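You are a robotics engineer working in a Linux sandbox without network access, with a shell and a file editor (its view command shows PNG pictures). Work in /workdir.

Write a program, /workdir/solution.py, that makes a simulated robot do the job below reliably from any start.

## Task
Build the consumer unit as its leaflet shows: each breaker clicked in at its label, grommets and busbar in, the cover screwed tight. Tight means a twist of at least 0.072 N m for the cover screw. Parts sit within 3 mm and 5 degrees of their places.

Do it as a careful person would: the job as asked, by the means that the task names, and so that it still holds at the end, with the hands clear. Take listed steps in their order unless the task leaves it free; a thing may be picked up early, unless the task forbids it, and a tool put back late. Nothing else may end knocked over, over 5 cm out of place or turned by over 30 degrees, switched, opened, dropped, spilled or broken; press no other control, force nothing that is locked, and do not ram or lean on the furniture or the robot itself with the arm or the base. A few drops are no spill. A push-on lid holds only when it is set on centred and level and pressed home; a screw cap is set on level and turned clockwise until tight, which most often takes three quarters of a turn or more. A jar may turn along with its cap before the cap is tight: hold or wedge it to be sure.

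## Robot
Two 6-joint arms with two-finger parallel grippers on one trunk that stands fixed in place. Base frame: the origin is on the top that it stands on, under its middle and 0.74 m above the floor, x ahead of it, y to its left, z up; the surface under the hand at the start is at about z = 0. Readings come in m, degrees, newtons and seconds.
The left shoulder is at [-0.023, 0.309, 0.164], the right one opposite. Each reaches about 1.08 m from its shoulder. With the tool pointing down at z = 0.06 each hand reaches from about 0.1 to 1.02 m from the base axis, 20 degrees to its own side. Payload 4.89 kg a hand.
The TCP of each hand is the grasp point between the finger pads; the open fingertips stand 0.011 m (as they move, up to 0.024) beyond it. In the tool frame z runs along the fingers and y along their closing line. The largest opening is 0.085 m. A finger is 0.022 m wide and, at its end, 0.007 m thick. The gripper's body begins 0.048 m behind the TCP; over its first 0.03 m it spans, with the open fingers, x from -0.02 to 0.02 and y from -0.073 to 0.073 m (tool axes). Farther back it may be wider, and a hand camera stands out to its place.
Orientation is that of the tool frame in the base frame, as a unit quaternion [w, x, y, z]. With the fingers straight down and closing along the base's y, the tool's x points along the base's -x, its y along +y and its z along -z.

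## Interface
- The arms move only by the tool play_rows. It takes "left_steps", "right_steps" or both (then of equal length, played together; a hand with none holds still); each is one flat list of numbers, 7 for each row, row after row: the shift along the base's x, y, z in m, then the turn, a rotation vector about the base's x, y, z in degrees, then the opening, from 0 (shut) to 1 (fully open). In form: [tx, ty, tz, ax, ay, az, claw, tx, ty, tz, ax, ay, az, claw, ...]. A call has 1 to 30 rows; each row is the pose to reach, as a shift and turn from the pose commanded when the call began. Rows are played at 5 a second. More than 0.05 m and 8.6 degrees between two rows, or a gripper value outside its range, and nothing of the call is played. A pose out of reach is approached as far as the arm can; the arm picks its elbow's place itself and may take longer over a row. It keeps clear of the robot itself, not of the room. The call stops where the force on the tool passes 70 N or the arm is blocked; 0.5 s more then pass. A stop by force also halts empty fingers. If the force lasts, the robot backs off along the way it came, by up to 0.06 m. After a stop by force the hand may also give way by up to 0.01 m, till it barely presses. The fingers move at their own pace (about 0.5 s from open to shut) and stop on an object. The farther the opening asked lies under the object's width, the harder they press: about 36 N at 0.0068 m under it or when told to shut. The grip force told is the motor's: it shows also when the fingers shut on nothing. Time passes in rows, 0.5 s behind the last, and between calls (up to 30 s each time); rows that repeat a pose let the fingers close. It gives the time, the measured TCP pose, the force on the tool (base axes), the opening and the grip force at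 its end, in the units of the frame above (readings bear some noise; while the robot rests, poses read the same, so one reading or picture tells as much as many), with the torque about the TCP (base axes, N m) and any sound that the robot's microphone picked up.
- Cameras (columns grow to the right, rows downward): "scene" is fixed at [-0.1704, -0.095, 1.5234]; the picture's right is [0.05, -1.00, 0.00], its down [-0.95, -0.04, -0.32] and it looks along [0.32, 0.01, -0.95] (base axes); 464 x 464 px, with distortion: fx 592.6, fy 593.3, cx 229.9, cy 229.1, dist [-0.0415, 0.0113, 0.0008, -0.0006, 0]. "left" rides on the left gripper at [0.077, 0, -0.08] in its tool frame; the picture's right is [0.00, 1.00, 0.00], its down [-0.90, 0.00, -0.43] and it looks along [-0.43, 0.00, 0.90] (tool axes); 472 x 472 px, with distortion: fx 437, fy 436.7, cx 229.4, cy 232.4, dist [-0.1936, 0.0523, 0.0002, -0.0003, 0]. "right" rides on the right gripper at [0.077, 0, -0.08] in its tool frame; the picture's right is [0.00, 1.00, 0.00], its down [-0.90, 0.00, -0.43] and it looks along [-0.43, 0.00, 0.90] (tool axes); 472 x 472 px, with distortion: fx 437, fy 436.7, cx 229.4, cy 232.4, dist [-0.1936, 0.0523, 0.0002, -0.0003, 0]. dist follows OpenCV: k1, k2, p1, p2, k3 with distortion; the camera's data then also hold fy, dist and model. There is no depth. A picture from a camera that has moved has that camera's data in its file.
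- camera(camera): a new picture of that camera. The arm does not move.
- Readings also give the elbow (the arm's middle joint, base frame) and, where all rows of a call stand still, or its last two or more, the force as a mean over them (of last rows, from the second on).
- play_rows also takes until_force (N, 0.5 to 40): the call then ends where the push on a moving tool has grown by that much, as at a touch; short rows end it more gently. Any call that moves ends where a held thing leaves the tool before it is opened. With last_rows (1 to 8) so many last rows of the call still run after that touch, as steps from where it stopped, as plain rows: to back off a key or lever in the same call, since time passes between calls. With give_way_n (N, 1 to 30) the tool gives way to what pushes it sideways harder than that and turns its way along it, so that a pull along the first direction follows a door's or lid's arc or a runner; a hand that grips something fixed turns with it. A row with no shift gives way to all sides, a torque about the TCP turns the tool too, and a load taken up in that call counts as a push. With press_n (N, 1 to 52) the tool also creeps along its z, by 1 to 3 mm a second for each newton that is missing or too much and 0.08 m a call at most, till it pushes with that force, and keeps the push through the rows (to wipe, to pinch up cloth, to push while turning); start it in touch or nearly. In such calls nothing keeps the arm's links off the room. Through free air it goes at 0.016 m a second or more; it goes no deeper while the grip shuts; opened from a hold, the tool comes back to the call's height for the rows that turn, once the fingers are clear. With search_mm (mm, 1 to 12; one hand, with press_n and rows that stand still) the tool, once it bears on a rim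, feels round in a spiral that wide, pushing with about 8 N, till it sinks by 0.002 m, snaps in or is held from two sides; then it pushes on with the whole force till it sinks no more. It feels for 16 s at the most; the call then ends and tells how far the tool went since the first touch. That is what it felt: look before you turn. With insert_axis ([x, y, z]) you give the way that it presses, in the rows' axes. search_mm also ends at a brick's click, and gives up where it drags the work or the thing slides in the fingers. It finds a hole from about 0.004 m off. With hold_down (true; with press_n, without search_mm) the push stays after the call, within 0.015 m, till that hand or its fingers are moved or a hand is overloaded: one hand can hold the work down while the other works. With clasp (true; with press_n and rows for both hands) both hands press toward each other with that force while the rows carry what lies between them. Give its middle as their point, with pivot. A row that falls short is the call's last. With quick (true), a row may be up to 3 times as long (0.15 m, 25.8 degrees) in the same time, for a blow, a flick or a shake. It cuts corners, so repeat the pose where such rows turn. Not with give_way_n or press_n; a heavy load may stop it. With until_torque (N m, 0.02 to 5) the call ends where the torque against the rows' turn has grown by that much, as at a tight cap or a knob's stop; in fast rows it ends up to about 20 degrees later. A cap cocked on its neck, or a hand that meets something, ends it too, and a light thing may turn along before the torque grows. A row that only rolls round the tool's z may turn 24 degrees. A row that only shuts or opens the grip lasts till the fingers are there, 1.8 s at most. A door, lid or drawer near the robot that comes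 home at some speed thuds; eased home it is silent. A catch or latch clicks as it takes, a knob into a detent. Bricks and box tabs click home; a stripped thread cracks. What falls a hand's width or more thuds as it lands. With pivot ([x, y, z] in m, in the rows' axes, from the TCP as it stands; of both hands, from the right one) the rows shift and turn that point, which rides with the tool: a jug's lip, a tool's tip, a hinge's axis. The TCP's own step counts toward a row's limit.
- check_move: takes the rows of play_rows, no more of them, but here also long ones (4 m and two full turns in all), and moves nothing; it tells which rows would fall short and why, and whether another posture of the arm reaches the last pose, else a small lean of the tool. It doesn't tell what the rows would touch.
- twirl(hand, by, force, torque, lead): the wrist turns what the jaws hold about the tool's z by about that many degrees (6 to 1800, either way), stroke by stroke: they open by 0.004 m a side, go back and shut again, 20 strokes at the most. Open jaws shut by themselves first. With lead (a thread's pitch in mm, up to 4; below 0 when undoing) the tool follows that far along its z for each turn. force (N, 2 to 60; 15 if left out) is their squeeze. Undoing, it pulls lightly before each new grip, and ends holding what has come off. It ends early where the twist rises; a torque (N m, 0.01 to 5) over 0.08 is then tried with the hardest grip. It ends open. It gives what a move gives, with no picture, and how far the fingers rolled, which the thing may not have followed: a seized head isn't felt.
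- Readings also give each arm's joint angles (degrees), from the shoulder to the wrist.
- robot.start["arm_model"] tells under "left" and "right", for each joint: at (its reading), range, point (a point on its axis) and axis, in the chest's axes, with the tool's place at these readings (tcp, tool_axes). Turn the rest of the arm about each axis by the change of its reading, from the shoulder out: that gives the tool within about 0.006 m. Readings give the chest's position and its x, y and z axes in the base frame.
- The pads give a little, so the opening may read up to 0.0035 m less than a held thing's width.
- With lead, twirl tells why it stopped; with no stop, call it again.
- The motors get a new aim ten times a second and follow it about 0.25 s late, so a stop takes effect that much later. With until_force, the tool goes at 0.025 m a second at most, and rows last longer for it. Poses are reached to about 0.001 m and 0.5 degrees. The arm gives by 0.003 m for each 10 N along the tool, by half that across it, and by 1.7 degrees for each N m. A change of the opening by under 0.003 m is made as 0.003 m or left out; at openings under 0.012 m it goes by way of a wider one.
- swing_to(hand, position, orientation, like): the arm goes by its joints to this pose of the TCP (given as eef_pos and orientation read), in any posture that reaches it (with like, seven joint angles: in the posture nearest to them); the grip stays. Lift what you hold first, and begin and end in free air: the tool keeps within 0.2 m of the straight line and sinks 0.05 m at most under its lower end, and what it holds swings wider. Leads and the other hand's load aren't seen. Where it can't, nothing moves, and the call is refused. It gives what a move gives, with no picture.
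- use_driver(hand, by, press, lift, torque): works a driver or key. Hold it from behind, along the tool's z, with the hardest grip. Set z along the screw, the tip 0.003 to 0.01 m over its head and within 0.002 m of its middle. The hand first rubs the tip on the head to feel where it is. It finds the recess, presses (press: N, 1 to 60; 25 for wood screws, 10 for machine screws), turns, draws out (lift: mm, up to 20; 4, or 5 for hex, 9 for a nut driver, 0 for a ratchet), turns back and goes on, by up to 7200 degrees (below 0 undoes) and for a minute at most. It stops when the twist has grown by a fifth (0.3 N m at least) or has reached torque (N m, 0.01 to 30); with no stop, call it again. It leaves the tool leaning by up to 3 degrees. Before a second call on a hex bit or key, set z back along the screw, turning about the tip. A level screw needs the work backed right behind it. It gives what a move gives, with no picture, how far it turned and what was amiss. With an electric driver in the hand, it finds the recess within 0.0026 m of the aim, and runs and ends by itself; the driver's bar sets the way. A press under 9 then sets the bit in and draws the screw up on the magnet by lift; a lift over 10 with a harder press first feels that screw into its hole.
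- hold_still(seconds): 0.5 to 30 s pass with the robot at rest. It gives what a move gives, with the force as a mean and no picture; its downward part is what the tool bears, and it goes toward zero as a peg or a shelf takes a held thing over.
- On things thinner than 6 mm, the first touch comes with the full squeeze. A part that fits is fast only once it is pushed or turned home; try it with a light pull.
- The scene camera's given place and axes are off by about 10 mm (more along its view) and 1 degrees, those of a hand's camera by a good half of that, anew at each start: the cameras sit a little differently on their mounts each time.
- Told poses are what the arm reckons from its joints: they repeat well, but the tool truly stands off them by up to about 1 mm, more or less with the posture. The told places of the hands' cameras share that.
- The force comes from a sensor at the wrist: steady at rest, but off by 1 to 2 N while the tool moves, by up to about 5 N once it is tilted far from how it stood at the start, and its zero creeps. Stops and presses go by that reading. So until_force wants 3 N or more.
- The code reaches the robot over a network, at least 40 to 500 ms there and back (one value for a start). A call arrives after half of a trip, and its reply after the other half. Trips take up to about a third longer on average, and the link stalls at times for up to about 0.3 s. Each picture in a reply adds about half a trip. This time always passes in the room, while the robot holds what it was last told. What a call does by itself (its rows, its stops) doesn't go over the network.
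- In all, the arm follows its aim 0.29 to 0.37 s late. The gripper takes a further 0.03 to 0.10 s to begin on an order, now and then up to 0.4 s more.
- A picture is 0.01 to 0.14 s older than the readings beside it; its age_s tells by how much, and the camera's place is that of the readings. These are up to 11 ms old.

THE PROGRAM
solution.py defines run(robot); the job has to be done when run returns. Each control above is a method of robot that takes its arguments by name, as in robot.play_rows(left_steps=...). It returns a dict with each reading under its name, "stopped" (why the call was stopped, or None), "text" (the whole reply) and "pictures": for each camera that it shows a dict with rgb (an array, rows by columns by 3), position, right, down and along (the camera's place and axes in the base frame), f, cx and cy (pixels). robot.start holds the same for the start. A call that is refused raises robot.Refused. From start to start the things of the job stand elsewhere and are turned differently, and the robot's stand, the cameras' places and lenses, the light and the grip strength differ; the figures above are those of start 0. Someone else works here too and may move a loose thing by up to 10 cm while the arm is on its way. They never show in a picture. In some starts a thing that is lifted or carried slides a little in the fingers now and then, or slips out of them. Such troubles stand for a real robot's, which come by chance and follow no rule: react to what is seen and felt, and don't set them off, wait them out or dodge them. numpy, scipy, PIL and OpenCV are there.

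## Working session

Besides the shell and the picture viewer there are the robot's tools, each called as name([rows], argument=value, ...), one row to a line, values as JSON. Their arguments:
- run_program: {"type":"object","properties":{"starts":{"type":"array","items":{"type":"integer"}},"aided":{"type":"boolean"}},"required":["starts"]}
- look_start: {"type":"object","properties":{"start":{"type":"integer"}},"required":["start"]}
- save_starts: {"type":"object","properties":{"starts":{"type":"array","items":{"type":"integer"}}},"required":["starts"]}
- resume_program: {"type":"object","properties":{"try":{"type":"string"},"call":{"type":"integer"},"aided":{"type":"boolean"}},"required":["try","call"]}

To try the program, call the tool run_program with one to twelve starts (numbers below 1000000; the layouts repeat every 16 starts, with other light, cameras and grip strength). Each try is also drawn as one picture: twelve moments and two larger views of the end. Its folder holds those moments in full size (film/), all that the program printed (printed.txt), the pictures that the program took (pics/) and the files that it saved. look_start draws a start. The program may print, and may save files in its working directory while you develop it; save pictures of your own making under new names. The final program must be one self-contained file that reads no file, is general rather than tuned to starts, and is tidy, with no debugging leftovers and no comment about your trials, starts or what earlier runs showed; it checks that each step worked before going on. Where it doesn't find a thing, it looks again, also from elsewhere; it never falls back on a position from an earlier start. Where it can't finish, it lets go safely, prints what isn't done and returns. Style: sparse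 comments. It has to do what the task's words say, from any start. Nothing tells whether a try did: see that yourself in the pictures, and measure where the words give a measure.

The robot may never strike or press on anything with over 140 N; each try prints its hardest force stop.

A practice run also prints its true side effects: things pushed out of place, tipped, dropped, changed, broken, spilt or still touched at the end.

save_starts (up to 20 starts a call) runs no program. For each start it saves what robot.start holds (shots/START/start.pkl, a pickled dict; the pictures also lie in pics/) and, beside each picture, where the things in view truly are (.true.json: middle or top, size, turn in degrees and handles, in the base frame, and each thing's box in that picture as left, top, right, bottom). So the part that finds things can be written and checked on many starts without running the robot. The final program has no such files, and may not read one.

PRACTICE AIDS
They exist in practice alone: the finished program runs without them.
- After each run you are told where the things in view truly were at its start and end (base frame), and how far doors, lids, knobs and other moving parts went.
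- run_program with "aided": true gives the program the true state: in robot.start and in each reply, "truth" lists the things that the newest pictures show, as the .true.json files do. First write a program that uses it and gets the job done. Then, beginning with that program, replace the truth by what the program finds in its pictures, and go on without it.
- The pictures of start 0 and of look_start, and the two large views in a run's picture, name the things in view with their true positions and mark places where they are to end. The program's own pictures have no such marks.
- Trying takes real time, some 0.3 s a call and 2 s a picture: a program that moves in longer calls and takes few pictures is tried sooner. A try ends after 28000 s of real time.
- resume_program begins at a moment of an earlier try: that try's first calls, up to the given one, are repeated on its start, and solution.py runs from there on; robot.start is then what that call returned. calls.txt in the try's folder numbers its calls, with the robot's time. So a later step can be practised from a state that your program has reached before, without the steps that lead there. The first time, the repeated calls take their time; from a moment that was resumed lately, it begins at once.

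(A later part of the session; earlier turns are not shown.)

```bash
cd /workdir && ls && wc -l src/*.py && cat dev/mk.sh && cat /tmp/c1.py && cat dev/chaos.py && cat /tmp/ed.py
```

```text
dev
pics
runs
shots
solution.py
src
start0
v
   162 src/a_geom.py
   167 src/b_shapes.py
   235 src/c_view.py
   185 src/d_room.py
   230 src/e_find.py
   114 src/e_heap.py
    59 src/e_screw.py
   152 src/f_parts.py
   197 src/g_arm.py
   240 src/h_bench.py
   162 src/i_plan.py
   375 src/j_work.py
    46 src/k_run.py
  2324 total
#!/bin/bash
# mk.sh [state path] [last step]
cd /workdir
cat src/*.py dev/rec.py > solution.py
if [ -f "$1" ]; then cat "$@" >> solution.py; else
echo "def run(robot): devrun(robot, '$1' or None, ${2:-99})" >> solution.py; fi
python3 -c "import ast;ast.parse(open('solution.py').read())"
SALT = 1
def run(robot):
    arm_chaos(robot, {'grommet': .35, 'breaker': .25, 'busbar': .6, 'cover': .5, 'screw': .5}); devrun(robot)
CH = {'at': None}
def arm_chaos(robot, chance, near=0.16):
    rng = np.random.default_rng(int(np.asarray(robot.start['pictures']['scene']['rgb'], np.int64).sum()) + SALT) if robot.start.get('pictures') else np.random.default_rng(SALT)
    orig, seat, stand = Arm.play, Work.seat, Work.stand_in_hole
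    seen = set()
    def prime(part, move):
        CH['at'] = None
        key = part.name if part.name in chance else 'breaker'
        if id(part) not in seen and rng.random() < chance[key]:
            goal = (move.arm.box @ move.target)[:3, 3]
            CH['at'] = (goal, 0.01, rng.uniform(0.01, 0.08)) if rng.random() < 0.25 else (goal, rng.uniform(0.01, near), 1)
        seen.add(id(part))
    def play(self, poses, **o):
        if self.load and CH['at'] is not None:
            goal, d, h = CH['at']
            fine = [self.T] + list(poses)
            for k, (A, B) in enumerate(zip(fine, fine[1:])):
                for t in np.linspace(0.1, 1, 10):
                    P = blend(A, B, t); v = (P @ self.load.T)[:3, 3] - goal
                    if np.hypot(v[0], v[1]) < d and v[2] < h and (P @ self.load.T)[2, 3] > 0.06 * (h == 1):
                        CH['at'] = None
                        reply = orig(self, list(poses[:k]) + [P], **o)
                        if reply['stopped']: return reply
                        load, self.load = self.load, None
                        note('DROP', load.name, (inv(self.box) @ self.T @ load.T)[:3, 3] / MM)
                        self.opening = min(self.gap + 0.008, FULL_GAP); orig(self, [self.T] * 4); self.opening = 0; self.load = load
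                        return orig(self, [self.T] * 4)
        return orig(self, poses, **o)
    Arm.play = play
    def seat2(self, part, move, fitting): prime(part, move); return seat(self, part, move, fitting)
    def stand2(self, part, move): prime(part, move); return stand(self, part, move)
    Work.seat, Work.stand_in_hole = seat2, stand2
def sub(path, old, new, n=1):
    p='/workdir/'+path; s=open(p).read(); assert s.count(old)>=1,(path,old[:60]); assert n!=1 or s.count(old)==1,(path,'multiple',old[:60]); open(p,'w').write(s.replace(old,new))
def subf(path, name, new):
    """replace a method (4 indent) or function by name"""
    import re
    p='/workdir/'+path; s=open(p).read()
    m=re.search(r'^( *)def '+name+r'\(.*?(?=^\n*\1(?:def |@|class )|^\n*(?:def |class |# ---|[A-Z_, ]+ = )|\Z)',s,re.S|re.M)
    m=re.search(r'^( *)def '+name+r'\(.*\n(?:(?:\1 .*)?\n)*',s,re.M); assert m,name
    old=m.group(0).rstrip('\n')+'\n'; open(p,'w').write(s[:m.start()]+new.strip('\n')+'\n'+s[m.start()+len(old):])
```

```bash
cd /workdir && cat src/j_work.py src/k_run.py
```

```text
# ---------------------------------------------------------------- taking and placing

FIRM, SLIPPED = spread((0.6, 1.5, 0.3), (0.4, 1.5, 0.6)), spread((4, 1.5, 4), (0.5, 8, 0.6))
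FIXED = spread((2, 2, 0.8), (0.25, 0.25, 0.4))
TRIES = 14
SCREW_LENGTH, STANDING, PAD_GIVE, TIGHT_NM = 0.014, 0.005, 0.0014, 0.1


class Fitting:
    """How a part goes in: the points that it passes and the height at which it is caught, from its place; the push."""

    def __init__(self, way, caught, force, clicks=False):
        self.way, self.caught, self.force, self.clicks = np.array(way) * MM, caught * MM, force, clicks


class Work:
    def __init__(self, bench):
        self.bench = bench

    def locate(self, part, arm, close):
        """Fits the part to a new picture; tells whether it was about where it was thought to be."""
        views, others = [arm.look()], self.bench.besides(part)
        if part.shape is SCREW:
            T, score = lying_screw(part.middle, views, others, 5, heading(part.T[:3, 2]))
            note("   free", lying_screw(part.middle, views, others, 5)[1])
            seen, T = score > max(0.58, lying_screw(part.middle, views, others, 5)[1] - 0.14), T if close else part.T
            hidden = views[0].sees(carry(part.T, SCREW.points), others).mean() < 0.5
        else:
            T, score, count = fit_part(part, part.T, views, others, 4, sigma=NEARBY, reaches=WIDE, slack=0)
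            seen, hidden = score > (0.35 if is_at(T, part.T) else 0.41 if close else 0.48), count < 20
        note("locate", part.name, score, (T - part.T)[:3, 3] / MM, apart(T, part.T)[1], "hidden" if hidden else "")
        if hidden:
            return True
        if not seen:
            raise Astray(f"the {part.name} has moved")
        (far, angle), part.T = apart(T, part.T), T
        return far < 0.01 and angle < 15

    def take(self, part, move):
        arm, grip, screw = move.arm, move.grip, part.shape is SCREW
        arm.opening = grip.opening
        arm.travel(arm.chain.ik(approach(part.T @ grip.T)))
        arm.way_out = arm.T
        for close, back in enumerate((0.016, 0.002) if screw else (0, 0)):
            if not self.locate(part, arm, close):
                return False
            tool = part.T @ grip.T
            if back == 0 and (np.array(apart(arm.T, tool)) < [0.002, 2]).all():
                break
            if apart(arm.T, tool)[0] > 0.07:
                arm.straight(tool @ shift(z=-0.06))
            if arm.touch(tool @ shift(z=-back), 6):
                raise Astray(f"something is in the way of the {part.name}")
        if screw:
            arm.settle(shift(z=0.003) @ tool)
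            arm.touch(shift(z=-0.004) @ tool, 3, 0.001)
        note("down", (arm.T - tool)[:3, 3] / MM, apart(arm.T, tool)[1])
        held = inv(shift(z=screw * ((tool - arm.T)[2, 3] - PAD_GIVE)) @ arm.T) @ part.T
        arm.grip(0)
        note("gap", arm.gap, grip.width)
        if arm.gap < EMPTY or (move.final and abs(arm.gap - grip.width) > 0.003):
            arm.grip(grip.opening)
            raise Astray(f"the fingers missed the {part.name}")
        arm.load, arm.hold, arm.way_out = Thing(part.name, part.shape, held), arm.gap, hoist(part.shape, part.T, arm.T)
        self.bench.things = self.bench.besides(part)
        return True

    def check_hold(self, arm, view):
        """Corrects the load's place in the hand."""
        def fitted(T, sigma):
            return fit(arm.load.shape, T, [view], sigma, arm.T[:3, :3], WIDE[1:], pivot=arm.T[:3, 3], slack=0)[:2]

        T, score = fitted(arm.held, FIRM)
        slips = [(0, 0, 0)] + [(x, z, a) for x in (-5, 0, 5) for z in (0, 5) for a in (-10, 0, 10) if score < 0.55]
        slid = max((fitted(arm.T @ pose((x * MM, 0, z * MM), ry(a)) @ arm.load.T, SLIPPED) for x, z, a in slips), key=lambda f: f[1])
        note("   firm", score, "slid", slid[1], (inv(arm.T) @ slid[0] - arm.load.T)[:3, 3] / MM)
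        if slid[1] > score + 0.05:
            T, score = slid
        held = inv(arm.T) @ T
        note("in hand", score, (held - arm.load.T)[:3, 3] / MM, np.degrees(rotvec(held[:3, :3] @ arm.load.T[:3, :3].T)))
        if score < 0.4:
            raise Trouble(f"can't see how the {arm.load.name} is held")
        arm.load.T = held

    def box_from(self, arm, view):
        """The box's pose as this arm has it in its present posture; once the cover is on, that shows it."""
        shown = next((t for t in self.bench.named("cover") if t.done), self.bench.box)
        place = inv(self.bench.box.T) @ shown.T
        others = self.bench.besides(shown) + ([Thing("load", arm.load.shape, arm.held)] if arm.load else [])
        T, score, count = fit(shown.shape, arm.box @ place, [view], FIXED, reaches=WIDE, others=others, slack=0)
        note("box", score, count, (inv(arm.box @ place) @ T)[:3, 3] / MM)
        return T @ inv(place) if score > 0.5 and count > 30 else arm.box

    def let_go(self, part, move):
        arm = move.arm
        part.T, arm.load = arm.held, None
        self.bench.things.append(part)
        arm.grip(move.grip.opening)
        arm.way_out = approach(arm.T)
        arm.straight(arm.way_out)

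    def carry_to(self, part, move, T):
        arm = move.arm
        arm.travel(arm.chain.ik(hoist(part.shape, T, T @ move.grip.T)))
        arm.way_out = arm.T

    def set_down(self, part, move):
        arm, sure = move.arm, False
        self.carry_to(part, move, move.target)
        if part.shape is not SCREW:
            with contextlib.suppress(Trouble):
                self.check_hold(arm, arm.look())
                sure = True
        tool = move.target @ inv(arm.load.T)
        if not arm.touch(shift(z=0.012) @ tool):
            arm.touch(shift(z=-0.04) @ tool, 3, 0.001)
        elif sure or part.shape is SCREW:
            self.bench.unseen.append(Thing("unseen", tube(30, arm.held[2, 3] / MM), pose(move.target[:3, 3] * [1, 1, 0])))
            raise Trouble("the place on the table isn't free")
        note("set", (arm.T - tool)[:3, 3] / MM)
        self.let_go(part, move)
        part.T = move.target
        if not sure:
            self.bench.search(part)

    def aim(self, part, move):
        """Looks at the load and the box; gives the load's place in the box, as this arm has it."""
        arm, grip = move.arm, move.grip
        view = arm.look()
        self.check_hold(arm, view)
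        far, angle = apart(arm.load.T, inv(grip.T))
        as_held = Grip(inv(arm.load.T), grip.width, grip.opening, 0, True)
        if (far > 0.004 or angle > 5) and Planner(self.bench, part).cost(arm, as_held, self.bench.box.T @ move.target, SQUEEZE) == np.inf:
            raise Trouble(f"the {part.name} has slid in the fingers")
        return self.box_from(arm, view)

    def push_home(self, arm, tool, fitting, more=0):
        """Presses the load in; tells whether the hand got to its pose tool and the load holds there."""
        arm.press(fitting.force + more)
        note("press", (arm.T - tool)[:3, 3] / MM, arm.force, arm.heard)
        if (arm.T - tool)[2, 3] > 0.0025:
            return False
        return not fitting.clicks or "snap" in arm.heard or arm.touch(shift(z=0.003) @ arm.T, 3, 0.0005)

    def seat(self, part, move, fitting):
        arm = move.arm
        arm.heard = ""
        if is_at(arm.held, arm.box @ move.target) and self.push_home(arm, arm.box @ move.target @ inv(arm.load.T), fitting):
            self.let_go(part, move)
            part.T, part.done = self.bench.box.T @ move.target, True
            return
        self.carry_to(part, move, arm.box @ shift(fitting.way[0, 0]) @ move.target)
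        for attempt in range(4):
            box, arm.heard = self.aim(part, move), ""
            tool = box @ move.target @ inv(arm.load.T)

            def at(point):
                return pose(box[:3, :3] @ point) @ tool

            def height():
                return (arm.T - tool)[2, 3]

            if not any(arm.touch(at(point)) for point in fitting.way):
                arm.touch(at(-0.004 * Z), 5, 0.002)
            note("touch", (arm.T - tool)[:3, 3] / MM, arm.force)
            if fitting.caught < height() < fitting.way[-1, 2]:
                arm.press(9, search_mm=2 + attempt)
                note("search", (arm.T - tool)[:3, 3] / MM, arm.force)
                if 0.003 < height() < fitting.caught:
                    arm.touch(shift(z=-0.004 - height()) @ arm.T, 8, 0.002)
                    note("on", (arm.T - tool)[:3, 3] / MM, arm.force)
            if height() < fitting.caught and self.push_home(arm, tool, fitting, 2 * attempt):
                self.let_go(part, move)
                return self.confirm(part, move)
            arm.straight(arm.way_out)
        raise Trouble(f"the {part.name} won't go in")

    def confirm(self, part, move):
        """Sees that the part has stayed in its place."""
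        arm, bench = move.arm, self.bench
        part.T = bench.box.T @ move.target
        for attempt in range(3):
            view = arm.look_at(part.middle, 0.2 + 0.05 * attempt, angles((20, 35))) if attempt else arm.look()
            if view is None:
                continue
            goal, others = self.box_from(arm, view) @ move.target, bench.besides(part)
            T, score, count = fit(part.shape, goal, [view], spread((2, 2, 2), (2, 2, 2)), others=others, slack=0)
            far, angle = apart(T, goal)
            note("seated", score, count, (inv(goal) @ T)[:3, 3] / MM, angle)
            if score > 0.52 and count > 20 and far < 0.003 and angle < 4:
                part.done = True
                return
        raise Astray(f"the {part.name} isn't in its place")

    def stand_in_hole(self, screw, move):
        """Feels for the hole with the screw's tip, each time where it is likeliest."""
        arm, offsets = move.arm, lattice(4, 0.2)

        def probe(offset):
            arm.settle(pose(offset + 0.004 * Z) @ on_lid)
            arm.touch(pose(offset - 0.011 * Z) @ on_lid, 3, 0.001)
            note("probe", offset[:2] / MM, (arm.T - on_lid)[:3, 3] / MM)
            return (arm.T - on_lid)[:3, 3]

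        def back_off():
            arm.straight(shift(z=(on_lid - arm.T)[2, 3] + 0.008) @ arm.T, 0.004)

        self.carry_to(screw, move, arm.box @ move.target)
        for _ in range(2):
            for _ in range(2):
                on_lid = shift(z=SCREW_LENGTH - STANDING) @ self.box_from(arm, arm.look()) @ move.target @ inv(arm.load.T)
                arm.touch(shift(z=0.01) @ on_lid @ shift(y=0.005))
            if not arm.touch(shift(z=-0.007) @ on_lid @ shift(y=0.005), 3, 0.001):
                raise Trouble("the screw's tip doesn't meet the cover")
            note("level", (arm.T - on_lid)[2, 3] / MM, "toward", arm.T[:2, 2])
            on_lid[2, 3] = arm.T[2, 3]
            belief = np.exp(-0.5 * (offsets ** 2).sum(1) / 0.0011 ** 2)
            for _ in range(10):
                back_off()
                reached = probe(offsets[ndimage.gaussian_filter(belief.reshape(41, 41), 2.5).argmax()])
                if reached[2] < -0.0045:
                    self.let_go(screw, move)
                    screw.T, screw.done = self.bench.box.T @ move.target, True
                    return
                miss = np.linalg.norm((offsets - reached)[:, :2], axis=1)
                in_thread, in_lid = (1 / (1 + np.exp((miss - radius) / 0.00015)) for radius in (0.0006, 0.0014))
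                belief *= 0.04 + (in_lid - in_thread if reached[2] < -0.0012 else 1 - in_lid)
            back_off()
        raise Trouble("the screw doesn't find its hole")

    def plan(self, part, places, failed):
        """The next move: of this part, or else of a neighbour that is in its way."""
        bench = self.bench
        for margins in (USUAL, SQUEEZE):
            if move := Planner(bench, part).next_move(places, margins, failed):
                return part, move
        loose = [t for t in bench.besides(part) if isinstance(t, Part) and t.kind.grips and not t.done and t.name != "driver"]
        for neighbour in sorted(loose, key=lambda t: np.linalg.norm(t.middle - part.middle))[:4]:
            planner = Planner(bench, neighbour)
            if Planner(bench, part, [neighbour]).next_move(places, USUAL):
                bench.unseen.append(Thing("unseen", tube(110, 1), pose(part.middle * [1, 1, 0])))
                move = planner.to_table(planner.rests()[0], planner.starts(USUAL))
                bench.unseen.pop()
                if move:
                    return neighbour, move
        if move := Planner(bench, part).rescue(failed):
            return part, move
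        raise Trouble(f"no hand can get at the {part.name}")

    def recover(self, part, move, trouble):
        """Gets the hand clear and empty, and finds out where the part is."""
        arm = move.arm
        for _ in range(4):
            try:
                if arm.load and arm.gap < EMPTY:
                    part.T, arm.load = arm.held, None
                elif arm.load and arm.gap < arm.hold - 0.005:
                    arm.hold, arm.load.T = arm.gap, shift(z=0.03) @ arm.load.T
                if not arm.withdraw() and arm.load:
                    trouble = Astray(f"the {part.name} is stuck")
                    self.let_go(part, move)
                if arm.load:
                    self.put_away(part, move)
                    return
                break
            except Trouble as again:
                note("again", again)
                trouble = again
        if arm.load:
            raise trouble
        if isinstance(trouble, Astray):
            self.bench.search(part)

    def put_away(self, part, move):
        if part.name == "driver":
            return self.return_driver(part, move)
        planner = Planner(self.bench, part)
        for rest in planner.rests():
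            if down := planner.to_table(rest, [(0, move.arm, move.grip)]):
                return self.set_down(part, down)
        raise Trouble(f"there is no place for the {part.name}")

    def persist(self, part, places, finish):
        """Brings the part to one of the places, by way of the table if need be, and has finish do the rest."""
        failed, last = [], f"the {part.name} can't be gripped as needed"
        for arm in self.bench.arms:
            arm.stalls.clear()
        for _ in range(TRIES):
            thing, move = self.plan(part, places, failed)
            note("plan", thing.name, move.arm.name, move.final, move.cost, downward(move.grip, thing.T))
            failed.append((move.arm, move.grip))
            try:
                if not self.take(thing, move):
                    failed.pop()
                    continue
                failed.clear()
                if move.final:
                    return finish(part, move)
                self.set_down(thing, move)
            except Trouble as trouble:
                note("TROUBLE", trouble)
                last, middle = str(trouble), thing.middle
                self.bench.shunned += [] if move.final else [carry(move.target, thing.shape.centre)]
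                self.recover(thing, move, trouble)
                if np.linalg.norm(thing.middle - middle) > 0.005:
                    failed.clear()
        raise Trouble(last)

    def install(self, part, places, fitting=None):
        """Puts the part in whichever of the places is free and handiest."""
        taken = [inv(self.bench.box.T) @ t.T for t in self.bench.named(part.name) if t.done]
        free = [place for place in places if all(apart(place, T)[0] > MM for T in taken)]
        self.persist(part, free, functools.partial(self.seat, fitting=fitting) if fitting else self.stand_in_hole)

    def drive(self, driver, move, screw):
        arm, head = move.arm, inv(self.bench.box.T) @ screw.T
        place = pose(head[:3, 3] + 0.01 * Z)
        ends = Planner(self.bench, driver).endings([place], [(arm, move.grip)])
        if not ends:
            raise Trouble("the driver can't be brought to the screw")
        end = min(ends, key=lambda m: m.cost + apart(arm.held, arm.box @ m.target)[1] / 200)
        self.carry_to(driver, end, arm.box @ end.target)
        for dx, dy in ((0, 0), (0, 0), (2, 0), (-2, 0), (0, 2), (0, -2)):
            tool = shift(dx * MM, dy * MM) @ self.aim(driver, end) @ end.target @ inv(arm.load.T)
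            arm.touch(tool)
            arm.heard = ""
            reply = arm.call("use_driver", hand=arm.name, by=5400, press=10, lift=4, torque=TIGHT_NM)
            sunk = (tool - arm.T)[2, 3]
            note("drive", reply["stopped"], arm.heard, (arm.T - tool)[:3, 3] / MM)
            arm.straight(shift(z=0.012) @ arm.T, 0.005)
            arm.straight(arm.way_out)
            if "twist" in str(reply["stopped"]) and sunk > 0.0115:
                return
        raise Trouble("a screw won't go tight")

    def return_driver(self, driver, move):
        arm = move.arm
        self.carry_to(driver, move, driver.T)
        for attempt in range(3):
            self.check_hold(arm, arm.look())
            tool = driver.T @ inv(arm.load.T)
            arm.touch(shift(z=-0.004) @ tool)
            note("home", (arm.T - tool)[:3, 3] / MM)
            if (arm.T - tool)[2, 3] > 0.05:
                arm.press(6, search_mm=3 + attempt)
                arm.touch(shift(z=(tool - arm.T)[2, 3] - 0.004) @ arm.T)
                note("home", (arm.T - tool)[:3, 3] / MM)
            if (arm.T - tool)[2, 3] < 0.006:
                return self.let_go(driver, move)
            arm.straight(arm.way_out)
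        raise Trouble("the driver won't go into its block")

    def tighten(self):
        loose = self.bench.named("screw")

        def finish(driver, move):
            while loose:
                self.drive(driver, move, loose[0])
                loose.pop(0)
            self.return_driver(driver, move)

        self.persist(self.bench.named("driver")[0], [shift(z=LID_Z + 0.015)], finish)

    def clear_hands(self):
        for arm in self.bench.arms:
            with contextlib.suppress(Trouble):
                if arm.load:
                    arm.touch(shift(z=-arm.held[2, 3] - 0.005) @ arm.T)
                    arm.load = None
                    arm.grip(min(arm.gap + 0.016, FULL_GAP))
                    arm.way_out = approach(arm.T)
                if not arm.parked:
                    arm.travel(PARKED)


# ---------------------------------------------------------------- the job

def steps(bench):
    """The leaflet's steps in their order, as (what is to be done, how)."""
    work = Work(bench)

    def grommet():
        part = next(t for t in bench.named("grommet") if not t.done)
        work.install(part, [shift(x, NOTCH_Y, NOTCH_Z) for x in NOTCHES], Fitting([(0, 0, 35)], 26, 24))

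    def breaker(name):
        x = bench.labels[name]
        over = 69 if x > 0.07 else 11
        work.install(bench.named(name)[0], [shift(x, 0, RAIL_Z)], Fitting([(2, 0, over), (0, 0, over - 1)], 3.3, 22, True))

    def busbar():
        ways = [bench.labels[name] for paint, (name, width) in BREAKERS.items() if width == 1 and paint != "white"]
        x = np.mean(ways) + np.sign(bench.labels[BREAKERS["black"][0]] - np.mean(ways)) * 0.009
        work.install(bench.named("busbar")[0], [shift(x, SLOT_Y, SLOT_Z)], Fitting([(0, 0, 13)], 6, 24))

    def cover():
        work.install(bench.named("cover")[0], [shift(z=RIM_Z)], Fitting([(0, 0, 18)], 3, 8))

    def screw():
        part = Part("screw", 24)
        bench.search(part)
        work.install(part, [shift(x, 0, LID_Z + STANDING) for x in HOLES])

    return ([("finding the parts", bench.survey)] + [(f"grommet {k + 1}", grommet) for k in range(3)]
            + [(name, functools.partial(breaker, name)) for name, _ in BREAKERS.values()]
            + [("busbar", busbar), ("cover", cover), ("screw 1", screw), ("screw 2", screw), ("tightening", work.tighten)])


def run(robot):
    bench = Bench(robot)
    to_do = steps(bench)
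    try:
        while to_do:
            to_do[0][1]()
            to_do.pop(0)
        print("The consumer unit is built.")
    except (Trouble, robot.Refused) as trouble:
        print(f"Stopped: {trouble}. Not done: {', '.join(name for name, _ in to_do)}.")
    Work(bench).clear_hands()
```

```bash
cd /workdir && cat src/c_view.py src/e_find.py
```

```text
# ---------------------------------------------------------------- pictures and pose fitting

class View:
    """One picture. mount is the correction of the told camera pose, shared by a hand's pictures."""

    def __init__(self, picture, mount, hides=()):
        self.rgb = cv2.GaussianBlur(np.asarray(picture["rgb"], np.float32), (0, 0), 0.6)
        self.f = np.array([picture["f"], picture.get("fy", picture["f"])])
        self.c = np.array([picture["cx"], picture["cy"]])
        self.dist = np.array(picture.get("dist", np.zeros(5)), float)
        u, _, vt = np.linalg.svd(np.c_[picture["right"], picture["down"], picture["along"]])
        self.told = pose(picture["position"], u @ vt)
        self.mount, self.hides = mount, list(hides)
        self.size = np.array(self.rgb.shape[1::-1])
        slopes = np.linalg.norm(self.rgb[:, 2:] - self.rgb[:, :-2], axis=2) / 2
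        self.grain = 0.4 + float(np.percentile(slopes, 35))
        self.usual = np.median(self.rgb[::6, ::6], (0, 1))

    @property
    def T(self):
        return self.told @ self.mount

    def project(self, points):
        T = self.T
        c = (points - T[:3, 3]) @ T[:3, :3]
        depth = np.maximum(c[..., 2], 1e-4)
        x, y = np.clip(c[..., 0] / depth, -1.1, 1.1), np.clip(c[..., 1] / depth, -1.1, 1.1)
        k1, k2, p1, p2, k3 = self.dist
        r = x * x + y * y
        s = 1 + r * (k1 + r * (k2 + r * k3))
        bent = np.stack([x * s + 2 * p1 * x * y + p2 * (r + 2 * x * x),
                         y * s + 2 * p2 * x * y + p1 * (r + 2 * y * y)], -1)
        return bent * self.f + self.c

    def rays(self, uv):
        flat = cv2.undistortPoints(((uv - self.c) / self.f).reshape(-1, 1, 2), np.eye(3), self.dist).reshape(-1, 2)
        return unit(np.c_[flat, np.ones(len(flat))]) @ self.T[:3, :3].T

    def sample(self, uv):
        uv = np.asarray(uv, np.float32).reshape(len(uv), -1, 2)
        return cv2.remap(self.rgb, uv, None, cv2.INTER_LINEAR, borderMode=cv2.BORDER_REPLICATE)

    def frames(self, points):
        """Whether the patch that these points span reaches into the picture."""
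        uv = self.project(points)
        return bool((uv.max(0) > 0).all() and (uv.min(0) < self.size).all())

    def sees(self, points, others=(), border=4):
        uv = self.project(points)
        free = ((uv > border) & (uv < self.size - 1 - border)).all(1)
        free[free] = in_sight(self.T[:3, 3], points[free], [*self.hides, *others])
        return free


def in_sight(eye, points, things):
    free = np.ones(len(points), bool)
    for thing in things:
        if not free.any():
            break
        back = inv(thing.T)
        source = carry(back, eye)
        rays = carry(back, points[free]) - source
        radius = np.linalg.norm(thing.shape.bounds[1] - thing.shape.centre)
        if np.linalg.norm(np.cross(unit(rays), thing.shape.centre - source), axis=1).min() < radius:
            free[free] = thing.shape.cast(source, rays)[0] > 1 - 0.5 * MM / np.linalg.norm(rays, axis=1)
    return free


class Edges:
    """The edges of a shape that a view should show, and the steps in the picture near them."""

    def __init__(self, shape, T, view, others=()):
        self.view = view
        eye = carry(inv(T), view.T[:3, 3])
        P, along = shape.outline(eye)
        keep = view.sees(carry(T, P), others)
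        P, along = P[keep], along[keep]
        across = np.cross(unit(P - eye), along)
        far = np.linalg.norm(P - eye, axis=1)
        keep = (shape.cast(eye, P - eye)[0] > 1 - 0.4 * MM / far) & (np.linalg.norm(across, axis=1) > 0.25)
        P, along = P[keep], along[keep]
        pixel = unit(across[keep]) * far[keep, None] / view.f[0]
        pieces, faces = [], []
        for offset in (-2.2, -0.6, 0.6, 2.2):
            _, piece, axis = shape.cast(eye, P + offset * pixel - eye)
            pieces.append(piece)
            faces.append(np.where(piece < 0, -1, 3 * shape.paint[piece] + axis))
        lone = (faces[0] == faces[1]) & (faces[2] == faces[3])
        change = (shape.colour[pieces[2]] - shape.colour[pieces[1]]) * ((pieces[1] >= 0) & (pieces[2] >= 0))[:, None]
        plain = faces[1] == faces[2]
        self.P, self.along, self.pixel = P[lone], along[lone], pixel[lone]
        self.change = (unit(change) * (np.linalg.norm(change, axis=1) > 150)[:, None])[lone]
        self.weight = np.where(plain, 0.4, 1.0)[lone]

    def __len__(self):
        return len(self.P)

    def search(self, T, reach):
        view, P = self.view, carry(T, self.P)
        self.uv = view.project(P)
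        along = unit(view.project(carry(T, self.P + 0.2 * MM * self.along)) - self.uv)
        normal = np.c_[-along[:, 1], along[:, 0]]
        side = view.project(carry(T, self.P + self.pixel)) - self.uv
        self.normal = normal * np.where((normal * side).sum(1) < 0, -1, 1)[:, None]
        s = np.arange(-reach - 1.25, reach + 1.3, 0.5)
        grid = self.uv[:, None] + s[:, None] * self.normal[:, None]
        profile = sum(view.sample(grid + k * along[:, None]) for k in (-1.2, 0, 1.2)) / 3
        slope = (profile[:, 3:] - profile[:, :-3]) / 1.5
        signed = np.maximum((slope * self.change[:, None]).sum(-1), 0)
        g = np.where(self.change.any(1)[:, None], signed, np.linalg.norm(slope, axis=-1))
        a, b, c = g[:, :-2], g[:, 1:-1], g[:, 2:]
        peak = (b >= a) & (b > c)
        self.at = s[2:-3] + 0.25 + 0.25 * (a - c) / np.where(peak, a - 2 * b + c, -np.inf)
        b = b * peak
        self.strength = b ** 2 / (b ** 2 + (2.5 * view.grain) ** 2 + 0.1 * b.max(1, keepdims=True) ** 2)
        return self

    def pin(self, T):
        """Keeps only the steps that lie on the edges in this pose."""
        self.search(T, 2)
        miss, good, _, _ = self.match(T, 1.6)
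        self.at, self.strength = miss[:, None], (good / self.weight)[:, None]
        return self

    def match(self, T, width):
        """Misses in pixels, their weights, the points, and how the misses change as the points move."""
        P = carry(T, self.P)
        uv = self.view.project(P)
        miss = self.at - ((uv - self.uv) * self.normal).sum(1)[:, None]
        good = self.strength / (1 + (miss / width) ** 2) ** 2
        n, best = np.arange(len(P)), good.argmax(1)
        slope = np.stack([((self.view.project(P + 1e-5 * e) - uv) * self.normal).sum(1) for e in (X, Y, Z)], 1)
        return miss[n, best], good[n, best] * self.weight, P, slope / 1e-5


def nudge(T, x, pivot, axes):
    R = from_rotvec(axes @ x[3:])
    return pose(pivot + R @ (T[:3, 3] - pivot) + axes @ x[:3], R @ T[:3, :3])


def twist_rows(P, slope, pivot, axes):
    return np.c_[slope @ axes, np.cross(P - pivot, slope) @ axes]


def spread(mm, deg):
    return np.r_[np.multiply(mm, MM), np.radians(deg)]


ON_TABLE, TILTED = spread((20, 20, 1.0), (0.4, 0.4, 20)), spread((8, 8, 5), (8, 8, 8))


def fit(shape, T0, views, sigma=ON_TABLE, axes=np.eye(3), reaches=(6, 4, 2.5, 2), others=(), pivot=None, slack=0.7):
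    """The pose near T0 at which the shape's edges lie on the pictures', the share that do, and their count.

    Each picture may have been taken some slack (mm) off its told place."""
    pivot = carry(T0, shape.centre) if pivot is None else pivot
    views = [v for v in views if v.frames(carry(T0, shape.corners))]
    sigma = np.r_[sigma, np.full(3 * len(views), slack * MM + 1e-6)]
    x, T, seen = np.zeros(len(sigma)), T0, []

    def shown(i):
        return pose(x[6 + 3 * i:9 + 3 * i]) @ T

    for k, reach in enumerate(reaches):
        if k % 2 == 0:
            seen = [(i, e) for i, e in enumerate(Edges(shape, T, v, others) for v in views) if len(e)]
        for i, e in seen:
            e.search(shown(i), reach)
        for width in (0.8, 0.55, 0.4):
            H, b = np.diag(sigma ** -2.0), -x / sigma ** 2
            for i, e in seen:
                miss, w, P, slope = e.match(shown(i), width * reach)
                J, own = np.c_[twist_rows(P, slope, pivot + axes @ x[:3], axes), slope], np.r_[:6, 6 + 3 * i:9 + 3 * i]
                H[np.ix_(own, own)] += J.T @ (J * w[:, None])
                b[own] += J.T @ (miss * w)
            x = x + np.linalg.solve(H, b)
            T = nudge(T0, x[:6], pivot, axes)
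    count = sum(e.weight.sum() for _, e in seen)
    return T, sum(e.match(shown(i), 1.6)[1].sum() for i, e in seen) / max(count, 1), count


def pixels(shape, T, view, others):
    """Colours on and around the shape; the paint (-1 around it) and the face's axis at each, and their area."""
    uv = view.project(carry(T, shape.corners))
    low, high = np.maximum(uv.min(0) - 8, 2), np.minimum(uv.max(0) + 8, view.size - 3)
    if (high - low < 10).any():
        return np.zeros((0, 3)), np.zeros(0), np.zeros(0), 0
    step = max(1, math.sqrt((high - low).prod() / 3000))
    uv = np.stack(np.meshgrid(*(np.arange(a, b, step) for a, b in zip(low, high))), -1).reshape(-1, 2)
    eye, rays = view.T[:3, 3], view.rays(uv)
    depth, piece, axis = shape.cast(carry(inv(T), eye), rays @ T[:3, :3])
    depth = np.where(piece < 0, np.linalg.norm(carry(T, shape.centre) - eye), depth)
    clear = view.sees(eye + rays * depth[:, None], others)
    return view.sample(uv)[clear, 0], np.where(piece < 0, -1, shape.paint[piece])[clear], axis[clear], step ** 2


def tones(shape, T, views, others):
    """The colour that each paint shows on the shape's upper faces, per picture."""
    found = []
    for view in views:
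        colours, paint, axis, area = pixels(shape, T, view, others)
        upper = {name: colours[(paint == k) & (axis == np.abs(T[2, :3]).argmax())] for k, name in enumerate(PAINT)}
        found.append({name: np.median(seen, 0) + 1 for name, seen in upper.items() if len(seen) * area >= 20})
    return found


def off_colour(shape, T, views, others):
    """For a white, grey or black shape, the share of it that shows otherwise."""
    name, wrong = list(PAINT)[shape.paint[0]], [np.zeros(1)]
    for view in views if name in ("white", "grey", "black") else ():
        colours, paint, _, _ = pixels(shape, T, view, others)
        ratio = np.log((colours[paint == shape.paint[0]] + 8) / (view.usual + 8))
        tinted = np.linalg.norm(ratio[:, [0, 2]] - ratio[:, [1]], axis=1) > 0.2
        wrong.append(tinted | ((ratio.mean(1) > -0.1) & (name == "black")))
    return np.concatenate(wrong).mean()


def contrast(seen, a, b):
    """The log ratio of two paints' colours; None where no picture shows both."""
    ratios = [np.log(t[a] / t[b]) for t in seen if a in t and b in t]
    return np.median(ratios, 0) if ratios else None


def tint(ratio):
    hue = ratio - ratio.mean()
    return np.r_[hue / max(0.3, np.linalg.norm(hue)), 0.5 * np.clip(ratio.mean(), -1.5, 0)]


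def unlikeness(ratio, paint):
    """How far a colour, given as a log ratio to white, is from a paint."""
    if ratio is None:
        return 1.0
    return float(np.linalg.norm(tint(ratio) - tint(0.6 * np.log(np.divide(PAINT[paint], PAINT["white"])))))


# ---------------------------------------------------------------- searching the table

CELL, BINS = 0.002, 12


def unveiled(view, things):
    """Which pixels show none of these things."""
    coarse = view.size // 4 + 1
    rays, eye = view.rays(np.indices(coarse).reshape(2, -1).T * 4.0), view.T[:3, 3]
    ground = eye + rays * (eye[2] / np.maximum(-rays[:, 2:], 0.1))
    free = in_sight(eye, ground, things).reshape(coarse)
    free = cv2.erode(free.astype(np.uint8), np.ones((3, 3), np.uint8))
    u, v = ((np.arange(n) + 2) // 4 for n in view.size)
    return free[np.ix_(u.clip(0, coarse[0] - 1), v.clip(0, coarse[1] - 1))].T > 0


def edge_rays(view, free):
    """The picture's edge points as pairs of rays, a step apart along the edge, and their strengths."""
    gx, gy = (cv2.Sobel(view.rgb, cv2.CV_32F, *d) / 8 for d in ((1, 0), (0, 1)))
    xx, yy, xy = (gx * gx).sum(2), (gy * gy).sum(2), (gx * gy).sum(2)
    size = np.sqrt(xx + yy)
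    v, u = np.nonzero((size > 1.5 * view.grain) & free)
    angle = np.arctan2(2 * xy[v, u], (xx - yy)[v, u]) / 2
    uv, normal = np.c_[u, v].astype(float), np.c_[np.cos(angle), np.sin(angle)]
    a, c = (ndimage.map_coordinates(size, (uv + s * normal).T[::-1], order=1) for s in (-1, 1))
    b = size[v, u]
    peak = (b >= a) & (b > c) & ((uv > 1) & (uv < view.size - 2)).all(1)
    uv = (uv + normal * (0.5 * (a - c) / np.where(peak, a - 2 * b + c, -1))[:, None])[peak]
    strength = (b ** 2 / (b ** 2 + (3 * view.grain) ** 2))[peak]
    return view.rays(uv), view.rays(uv + normal[peak, ::-1] * [-1, 1]), strength


class Survey:
    """Edges of many pictures, laid on level planes: at their own height they agree."""

    def __init__(self, views, low, high):
        self.views, self.low = views, np.array(low, float)
        self.size = np.ceil((np.array(high) - low) / CELL).astype(int)
        self.free = [unveiled(v, v.hides) for v in views]
        self.forget([])

    def forget(self, known):
        """Leaves out the edges that these things account for."""
        self.bare = [free & unveiled(v, known) for v, free in zip(self.views, self.free)]
        self.rays, self.levels = [edge_rays(v, bare) for v, bare in zip(self.views, self.bare)], {}

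    def grid(self, every, z):
        coarse = self.size // every + 1
        return np.c_[self.low + np.indices(coarse).reshape(2, -1).T * every * CELL, np.full(coarse.prod(), z)], coarse

    def spread_out(self, values, coarse, every):
        warp = np.array([[every, 0, 0], [0, every, 0]], float)
        return cv2.warpAffine(values.reshape(coarse).astype(np.float32), warp, tuple(map(int, self.size[::-1])),
                              borderMode=cv2.BORDER_REPLICATE)

    def cover(self, z):
        """How many pictures show each cell of this level."""
        (grid, coarse), count = self.grid(6, z), 0
        for view, free in zip(self.views, self.free):
            uv = view.project(grid)
            u, v = np.clip(uv, 0, view.size - 1).astype(int).T
            count = count + (free[v, u] & ((uv > 1) & (uv < view.size - 2)).all(1))
        return self.spread_out(count, coarse, 6)

    def level(self, z):
        z = round(z / 0.003) * 0.003
        if z not in self.levels:
            total = np.zeros((*self.size, BINS), np.float32)
            for view, (a, b, strength) in zip(self.views, self.rays):
                eye = view.T[:3, 3]
                p, q = (eye[:2] + r[:, :2] * ((z - eye[2]) / np.minimum(r[:, 2], -1e-3))[:, None] for r in (a, b))
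                cell = np.round((p - self.low) / CELL).astype(int)
                keep = ((cell >= 0) & (cell < self.size)).all(1) & (a[:, 2] < -0.4)
                if not keep.any():
                    continue
                bins = np.arctan2(*(q - p)[keep].T[::-1]) / np.pi * BINS
                first = cell[keep].min(0)
                i, j = (cell[keep] - first).T
                marks = np.zeros((i.max() + 1, j.max() + 1, BINS), np.float32)
                for k in (np.floor(bins), np.ceil(bins)):
                    np.maximum.at(marks, (i, j, k.astype(int) % BINS), strength[keep])
                marks = cv2.addWeighted(marks, 1 / 3, cv2.dilate(marks, np.ones((3, 3), np.uint8)), 2 / 3, 0)
                total[first[0]:first[0] + len(marks), first[1]:first[1] + marks.shape[1]] += marks
            total = np.ascontiguousarray(total.transpose(2, 0, 1)) / (np.maximum(self.cover(z), 1) + 0.7)
            self.levels[z] = (100 * np.clip(total - cv2.blur(total.mean(0), (9, 9)), 0, 1)).astype(np.uint8)
        return self.levels[z]

    def sweep(self, shape, rest, most, span=180, taken=()):
        """The likeliest poses of a shape that rests like this, with their shares of matching edges."""
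        centre = carry(rest, shape.centre) * [1, 1, 0]
        points, tangents = shape.outline(carry(inv(rest), centre + Z))
        P, along = carry(rest, points) - centre, tangents @ rest[:3, :3].T
        eyes = [carry(inv(rest), centre + rz(a) @ [0.3, 0, 1]) for a in range(45, 360, 90)]
        open_sky = sum(shape.cast(eye, points - eye)[0] > 1 - 0.8 * MM for eye in eyes)
        keep = np.flatnonzero((np.abs(along[:, 2]) < 0.9) & (open_sky >= 3) & (P[:, 2] < 0.085))
        keep = keep[np.unique(np.linspace(0, len(keep) - 1, 70).astype(int))]
        P, along = P[keep], along[keep]
        radius = np.hypot(P[:, 0], P[:, 1]).max()
        size = np.ptp(P, axis=0)
        slim = [1.1 * size[0], 0] if size[0] > 1.5 * size[1] and size[1] < 0.03 else None
        pad, (n, m) = int(radius / CELL) + 2, self.size
        maps = {z: np.pad(self.level(z), ((0, 0), (pad, pad), (pad, pad))) for z in set(P[:, 2].round(3))}
        best, yaws = np.zeros((n, m), np.uint16), np.zeros((n, m), np.float32)
        for yaw in np.linspace(-span, span, math.ceil(2 * span / min(10, math.degrees(0.004 / radius))) + 1):
            cells = np.round((P @ rz(yaw).T)[:, :2] / CELL).astype(int) + pad
            bins = np.round((np.arctan2(along[:, 1], along[:, 0]) + math.radians(yaw)) / np.pi * BINS).astype(int)
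            total = np.zeros((n, m), np.uint16)
            for z, k, (i, j) in zip(P[:, 2].round(3), bins % BINS, cells):
                total += maps[z][k, i:i + n, j:j + m]
            if slim:
                step = np.round(rz(yaw)[:2, :2] @ slim / CELL).astype(int)
                total = cv2.subtract(total, (np.roll(total, step, (0, 1)) + np.roll(total, -step, (0, 1))) // 3)
            yaws[total > best] = yaw
            best = np.maximum(best, total)
        for thing in taken:
            self.fill(best, carry(thing.T, thing.shape.corners), 0)
        found = []
        for _ in range(most):
            i, j = np.unravel_index(best.argmax(), best.shape)
            place = pose([*(self.low + CELL * np.array([i, j])), 0], rz(yaws[i, j]))
            found.append((best[i, j] / 100 / len(P), place @ pose(-centre) @ rest))
            cv2.circle(best, (int(j), int(i)), 5, 0, -1)
        return found

    def pick_out(self, wanted, known, tilted, hints):
        """The things that show best, with their scores; wanted holds (name, shape, rests, how many), hints (name, pose)."""
        found, best = [], []
        for name, shape, rests, count in wanted:
            guesses = [T for rest in rests for _, T in self.sweep(shape, rest, count + 2, taken=known)]
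            for T in guesses:
                T, score, seen = fit(shape, T, self.views, reaches=(5, 3, 2, 2), others=known)
                found.append((score * (seen > 25), count, Thing(name, shape, T)))
                hints = hints + [(name, T)] * bool(tilted and score > 0.3)
            for T in (T for hinted, T in hints if hinted is name):
                T, score, seen = fit(shape, T, self.views, TILTED if tilted else ON_TABLE, reaches=(8, 6, 4, 3, 2, 2), others=known)
                found.append(((score - 0.05 * tilted) * (seen > 25) * is_borne(shape, T, known), count, Thing(name, shape, T)))
        found = [(score - 0.5 * max(0, off_colour(t.shape, t.T, self.views, known) - 0.3), count, t) for score, count, t in found if score > 0.3]
        for score, count, thing in sorted(found, key=lambda f: -f[0]):
            if sum(t.name is thing.name for _, t in best) < count and not overlaps(thing, [t for _, t in best]):
                best.append((score, thing))
        return best

    def specks(self, most):
        """Small, lone, glinting spots on the bare table, the plainest first."""
        grid, coarse = self.grid(1, 0.003)
        total, count = np.zeros((2, *coarse), np.float32)
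        for view, bare in zip(self.views, self.bare):
            light = np.log(view.rgb.mean(2) + 8)
            busy = cv2.GaussianBlur(np.abs(light - cv2.GaussianBlur(light, (0, 0), 2.5)), (0, 0), 1.5)
            uv = view.project(grid).reshape(*coarse, 2).astype(np.float32)
            shown = cv2.remap(bare.astype(np.float32), uv, None, cv2.INTER_NEAREST)
            total += shown * np.sqrt(cv2.remap(busy, uv, None, cv2.INTER_LINEAR))
            count += shown
        busy = (total / (count + 0.1)) ** 2
        ring = np.abs(np.hypot(*np.indices((21, 21)) - 10) - 8.5) < 1.5
        lone = cv2.GaussianBlur(busy, (0, 0), 2) - 0.6 * cv2.dilate(busy, ring.astype(np.uint8))
        lone[cv2.erode(count, np.ones((3, 3), np.uint8)) < 1] = 0
        found = []
        for _ in range(most):
            i, j = np.unravel_index(lone.argmax(), lone.shape)
            found.append((float(lone[i, j]), np.array([*(self.low + CELL * np.array([i, j])), 0.003])))
            cv2.circle(lone, (int(j), int(i)), 7, 0, -1)
        return found

    def fill(self, chart, points, value):
        cells = np.round((points[:, :2] - self.low) / CELL).astype(np.int32)[:, ::-1]
        cv2.fillConvexPoly(chart, cv2.convexHull(np.ascontiguousarray(cells)), value)

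    def foreign(self, things):
        """Blocks around the coloured patches of the table that no known thing accounts for."""
        grid, coarse = self.grid(3, 0.01)
        seen, coloured = np.zeros((2, len(grid)))
        for view in self.views:
            free = view.sees(grid, things)
            if free.sum() > 100:
                colours = np.log(view.sample(view.project(grid[free]))[:, 0] + 8)
                hues = colours[:, [0, 2]] - colours[:, [1]]
                seen[free] += 1
                coloured[free] += np.linalg.norm(hues - np.median(hues, 0), axis=1) > 0.2
        mask = (self.spread_out(coloured > 0.7 * seen, coarse, 3) > 0.5).astype(np.uint8)
        mask = cv2.morphologyEx(mask, cv2.MORPH_OPEN, np.ones((7, 7), np.uint8))
        blocks = []
        for outline in cv2.findContours(mask, cv2.RETR_EXTERNAL, cv2.CHAIN_APPROX_SIMPLE)[0]:
            middle, size, yaw = cv2.minAreaRect(np.ascontiguousarray(outline[..., ::-1]))
            a, b = np.array(size) * CELL / 2 / MM
            if min(a, b) > 16:
                shape = Shape([box("wood", a + 3, b + 3, (0, 25)), box("wood", a - 15, b - 15, (0, 85))], 1000)
                blocks.append(Thing("foreign", shape, pose([*(self.low + CELL * np.array(middle)), 0], rz(yaw))))
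        return blocks


ROUGH = spread((20, 20, 10), (0.8, 0.8, 5))


def spot_box(view, around, reach, rest, span):
    """Where one picture, taken at its word, has the box."""
    guesses = Survey([view], around[:2] - reach - 0.15, around[:2] + reach + 0.15).sweep(BASE, rest, 3, span)
    fits = [fit(BASE, T @ turn(rz(a)), [view], ROUGH, reaches=(8, 6, 4, 3, 2, 2)) for _, T in guesses for a in (0, 180)]
    return max(fits, key=lambda f: f[1] * f[2] ** 0.3)


def calibrate(mount, T, views):
    """Fits the box and the hand camera's true place together; mount is changed in place."""
    mount[:] = np.eye(4)
    pinned = []
    for view in views:
        place, score, _ = spot_box(view, T[:3, 3], 0.02, turn(rz(heading(T[:3, 0]))), 2)
        if score > 0.5:
            pinned.append((place, Edges(BASE, place, view).pin(place)))
    if len(pinned) < 3:
        return T, 0.0
    yaw = heading(sum(place[:3, 0] for place, _ in pinned))
    pinned = [e for place, e in pinned if place[:3, 0] @ rz(yaw)[:, 0] > 0]
    T = T0 = pose(T[:3, 3] * [1, 1, 0], rz(yaw))
    x, sigma = np.zeros(12), np.r_[spread((30, 30, 0.5), (0.2, 0.2, 10)), spread((5, 5, 9), (0.6, 0.6, 0.6))]
    for reach in (100, 20, 4, 3, 2):
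        seen = pinned if reach > 10 else [Edges(BASE, T, v).search(T, reach) for v in views]
        for width in (0.8, 0.55, 0.4):
            H, b = np.diag(sigma ** -2.0), -x / sigma ** 2
            for e in seen:
                miss, w, P, slope = e.match(T, width * reach)
                J = np.c_[twist_rows(P, slope, T[:3, 3], np.eye(3)),
                          -twist_rows(P, slope, e.view.T[:3, 3], e.view.told[:3, :3])]
                H += J.T @ (J * w[:, None])
                b += J.T @ (miss * w)
            x = x + np.linalg.solve(H, b)
            T, mount[:] = nudge(T0, x[:6], T0[:3, 3], np.eye(3)), pose(x[6:9], from_rotvec(x[9:]))
    return T, sorted(e.match(T, 1.6)[1].sum() / max(e.weight.sum(), 1) for e in seen)[1]
```

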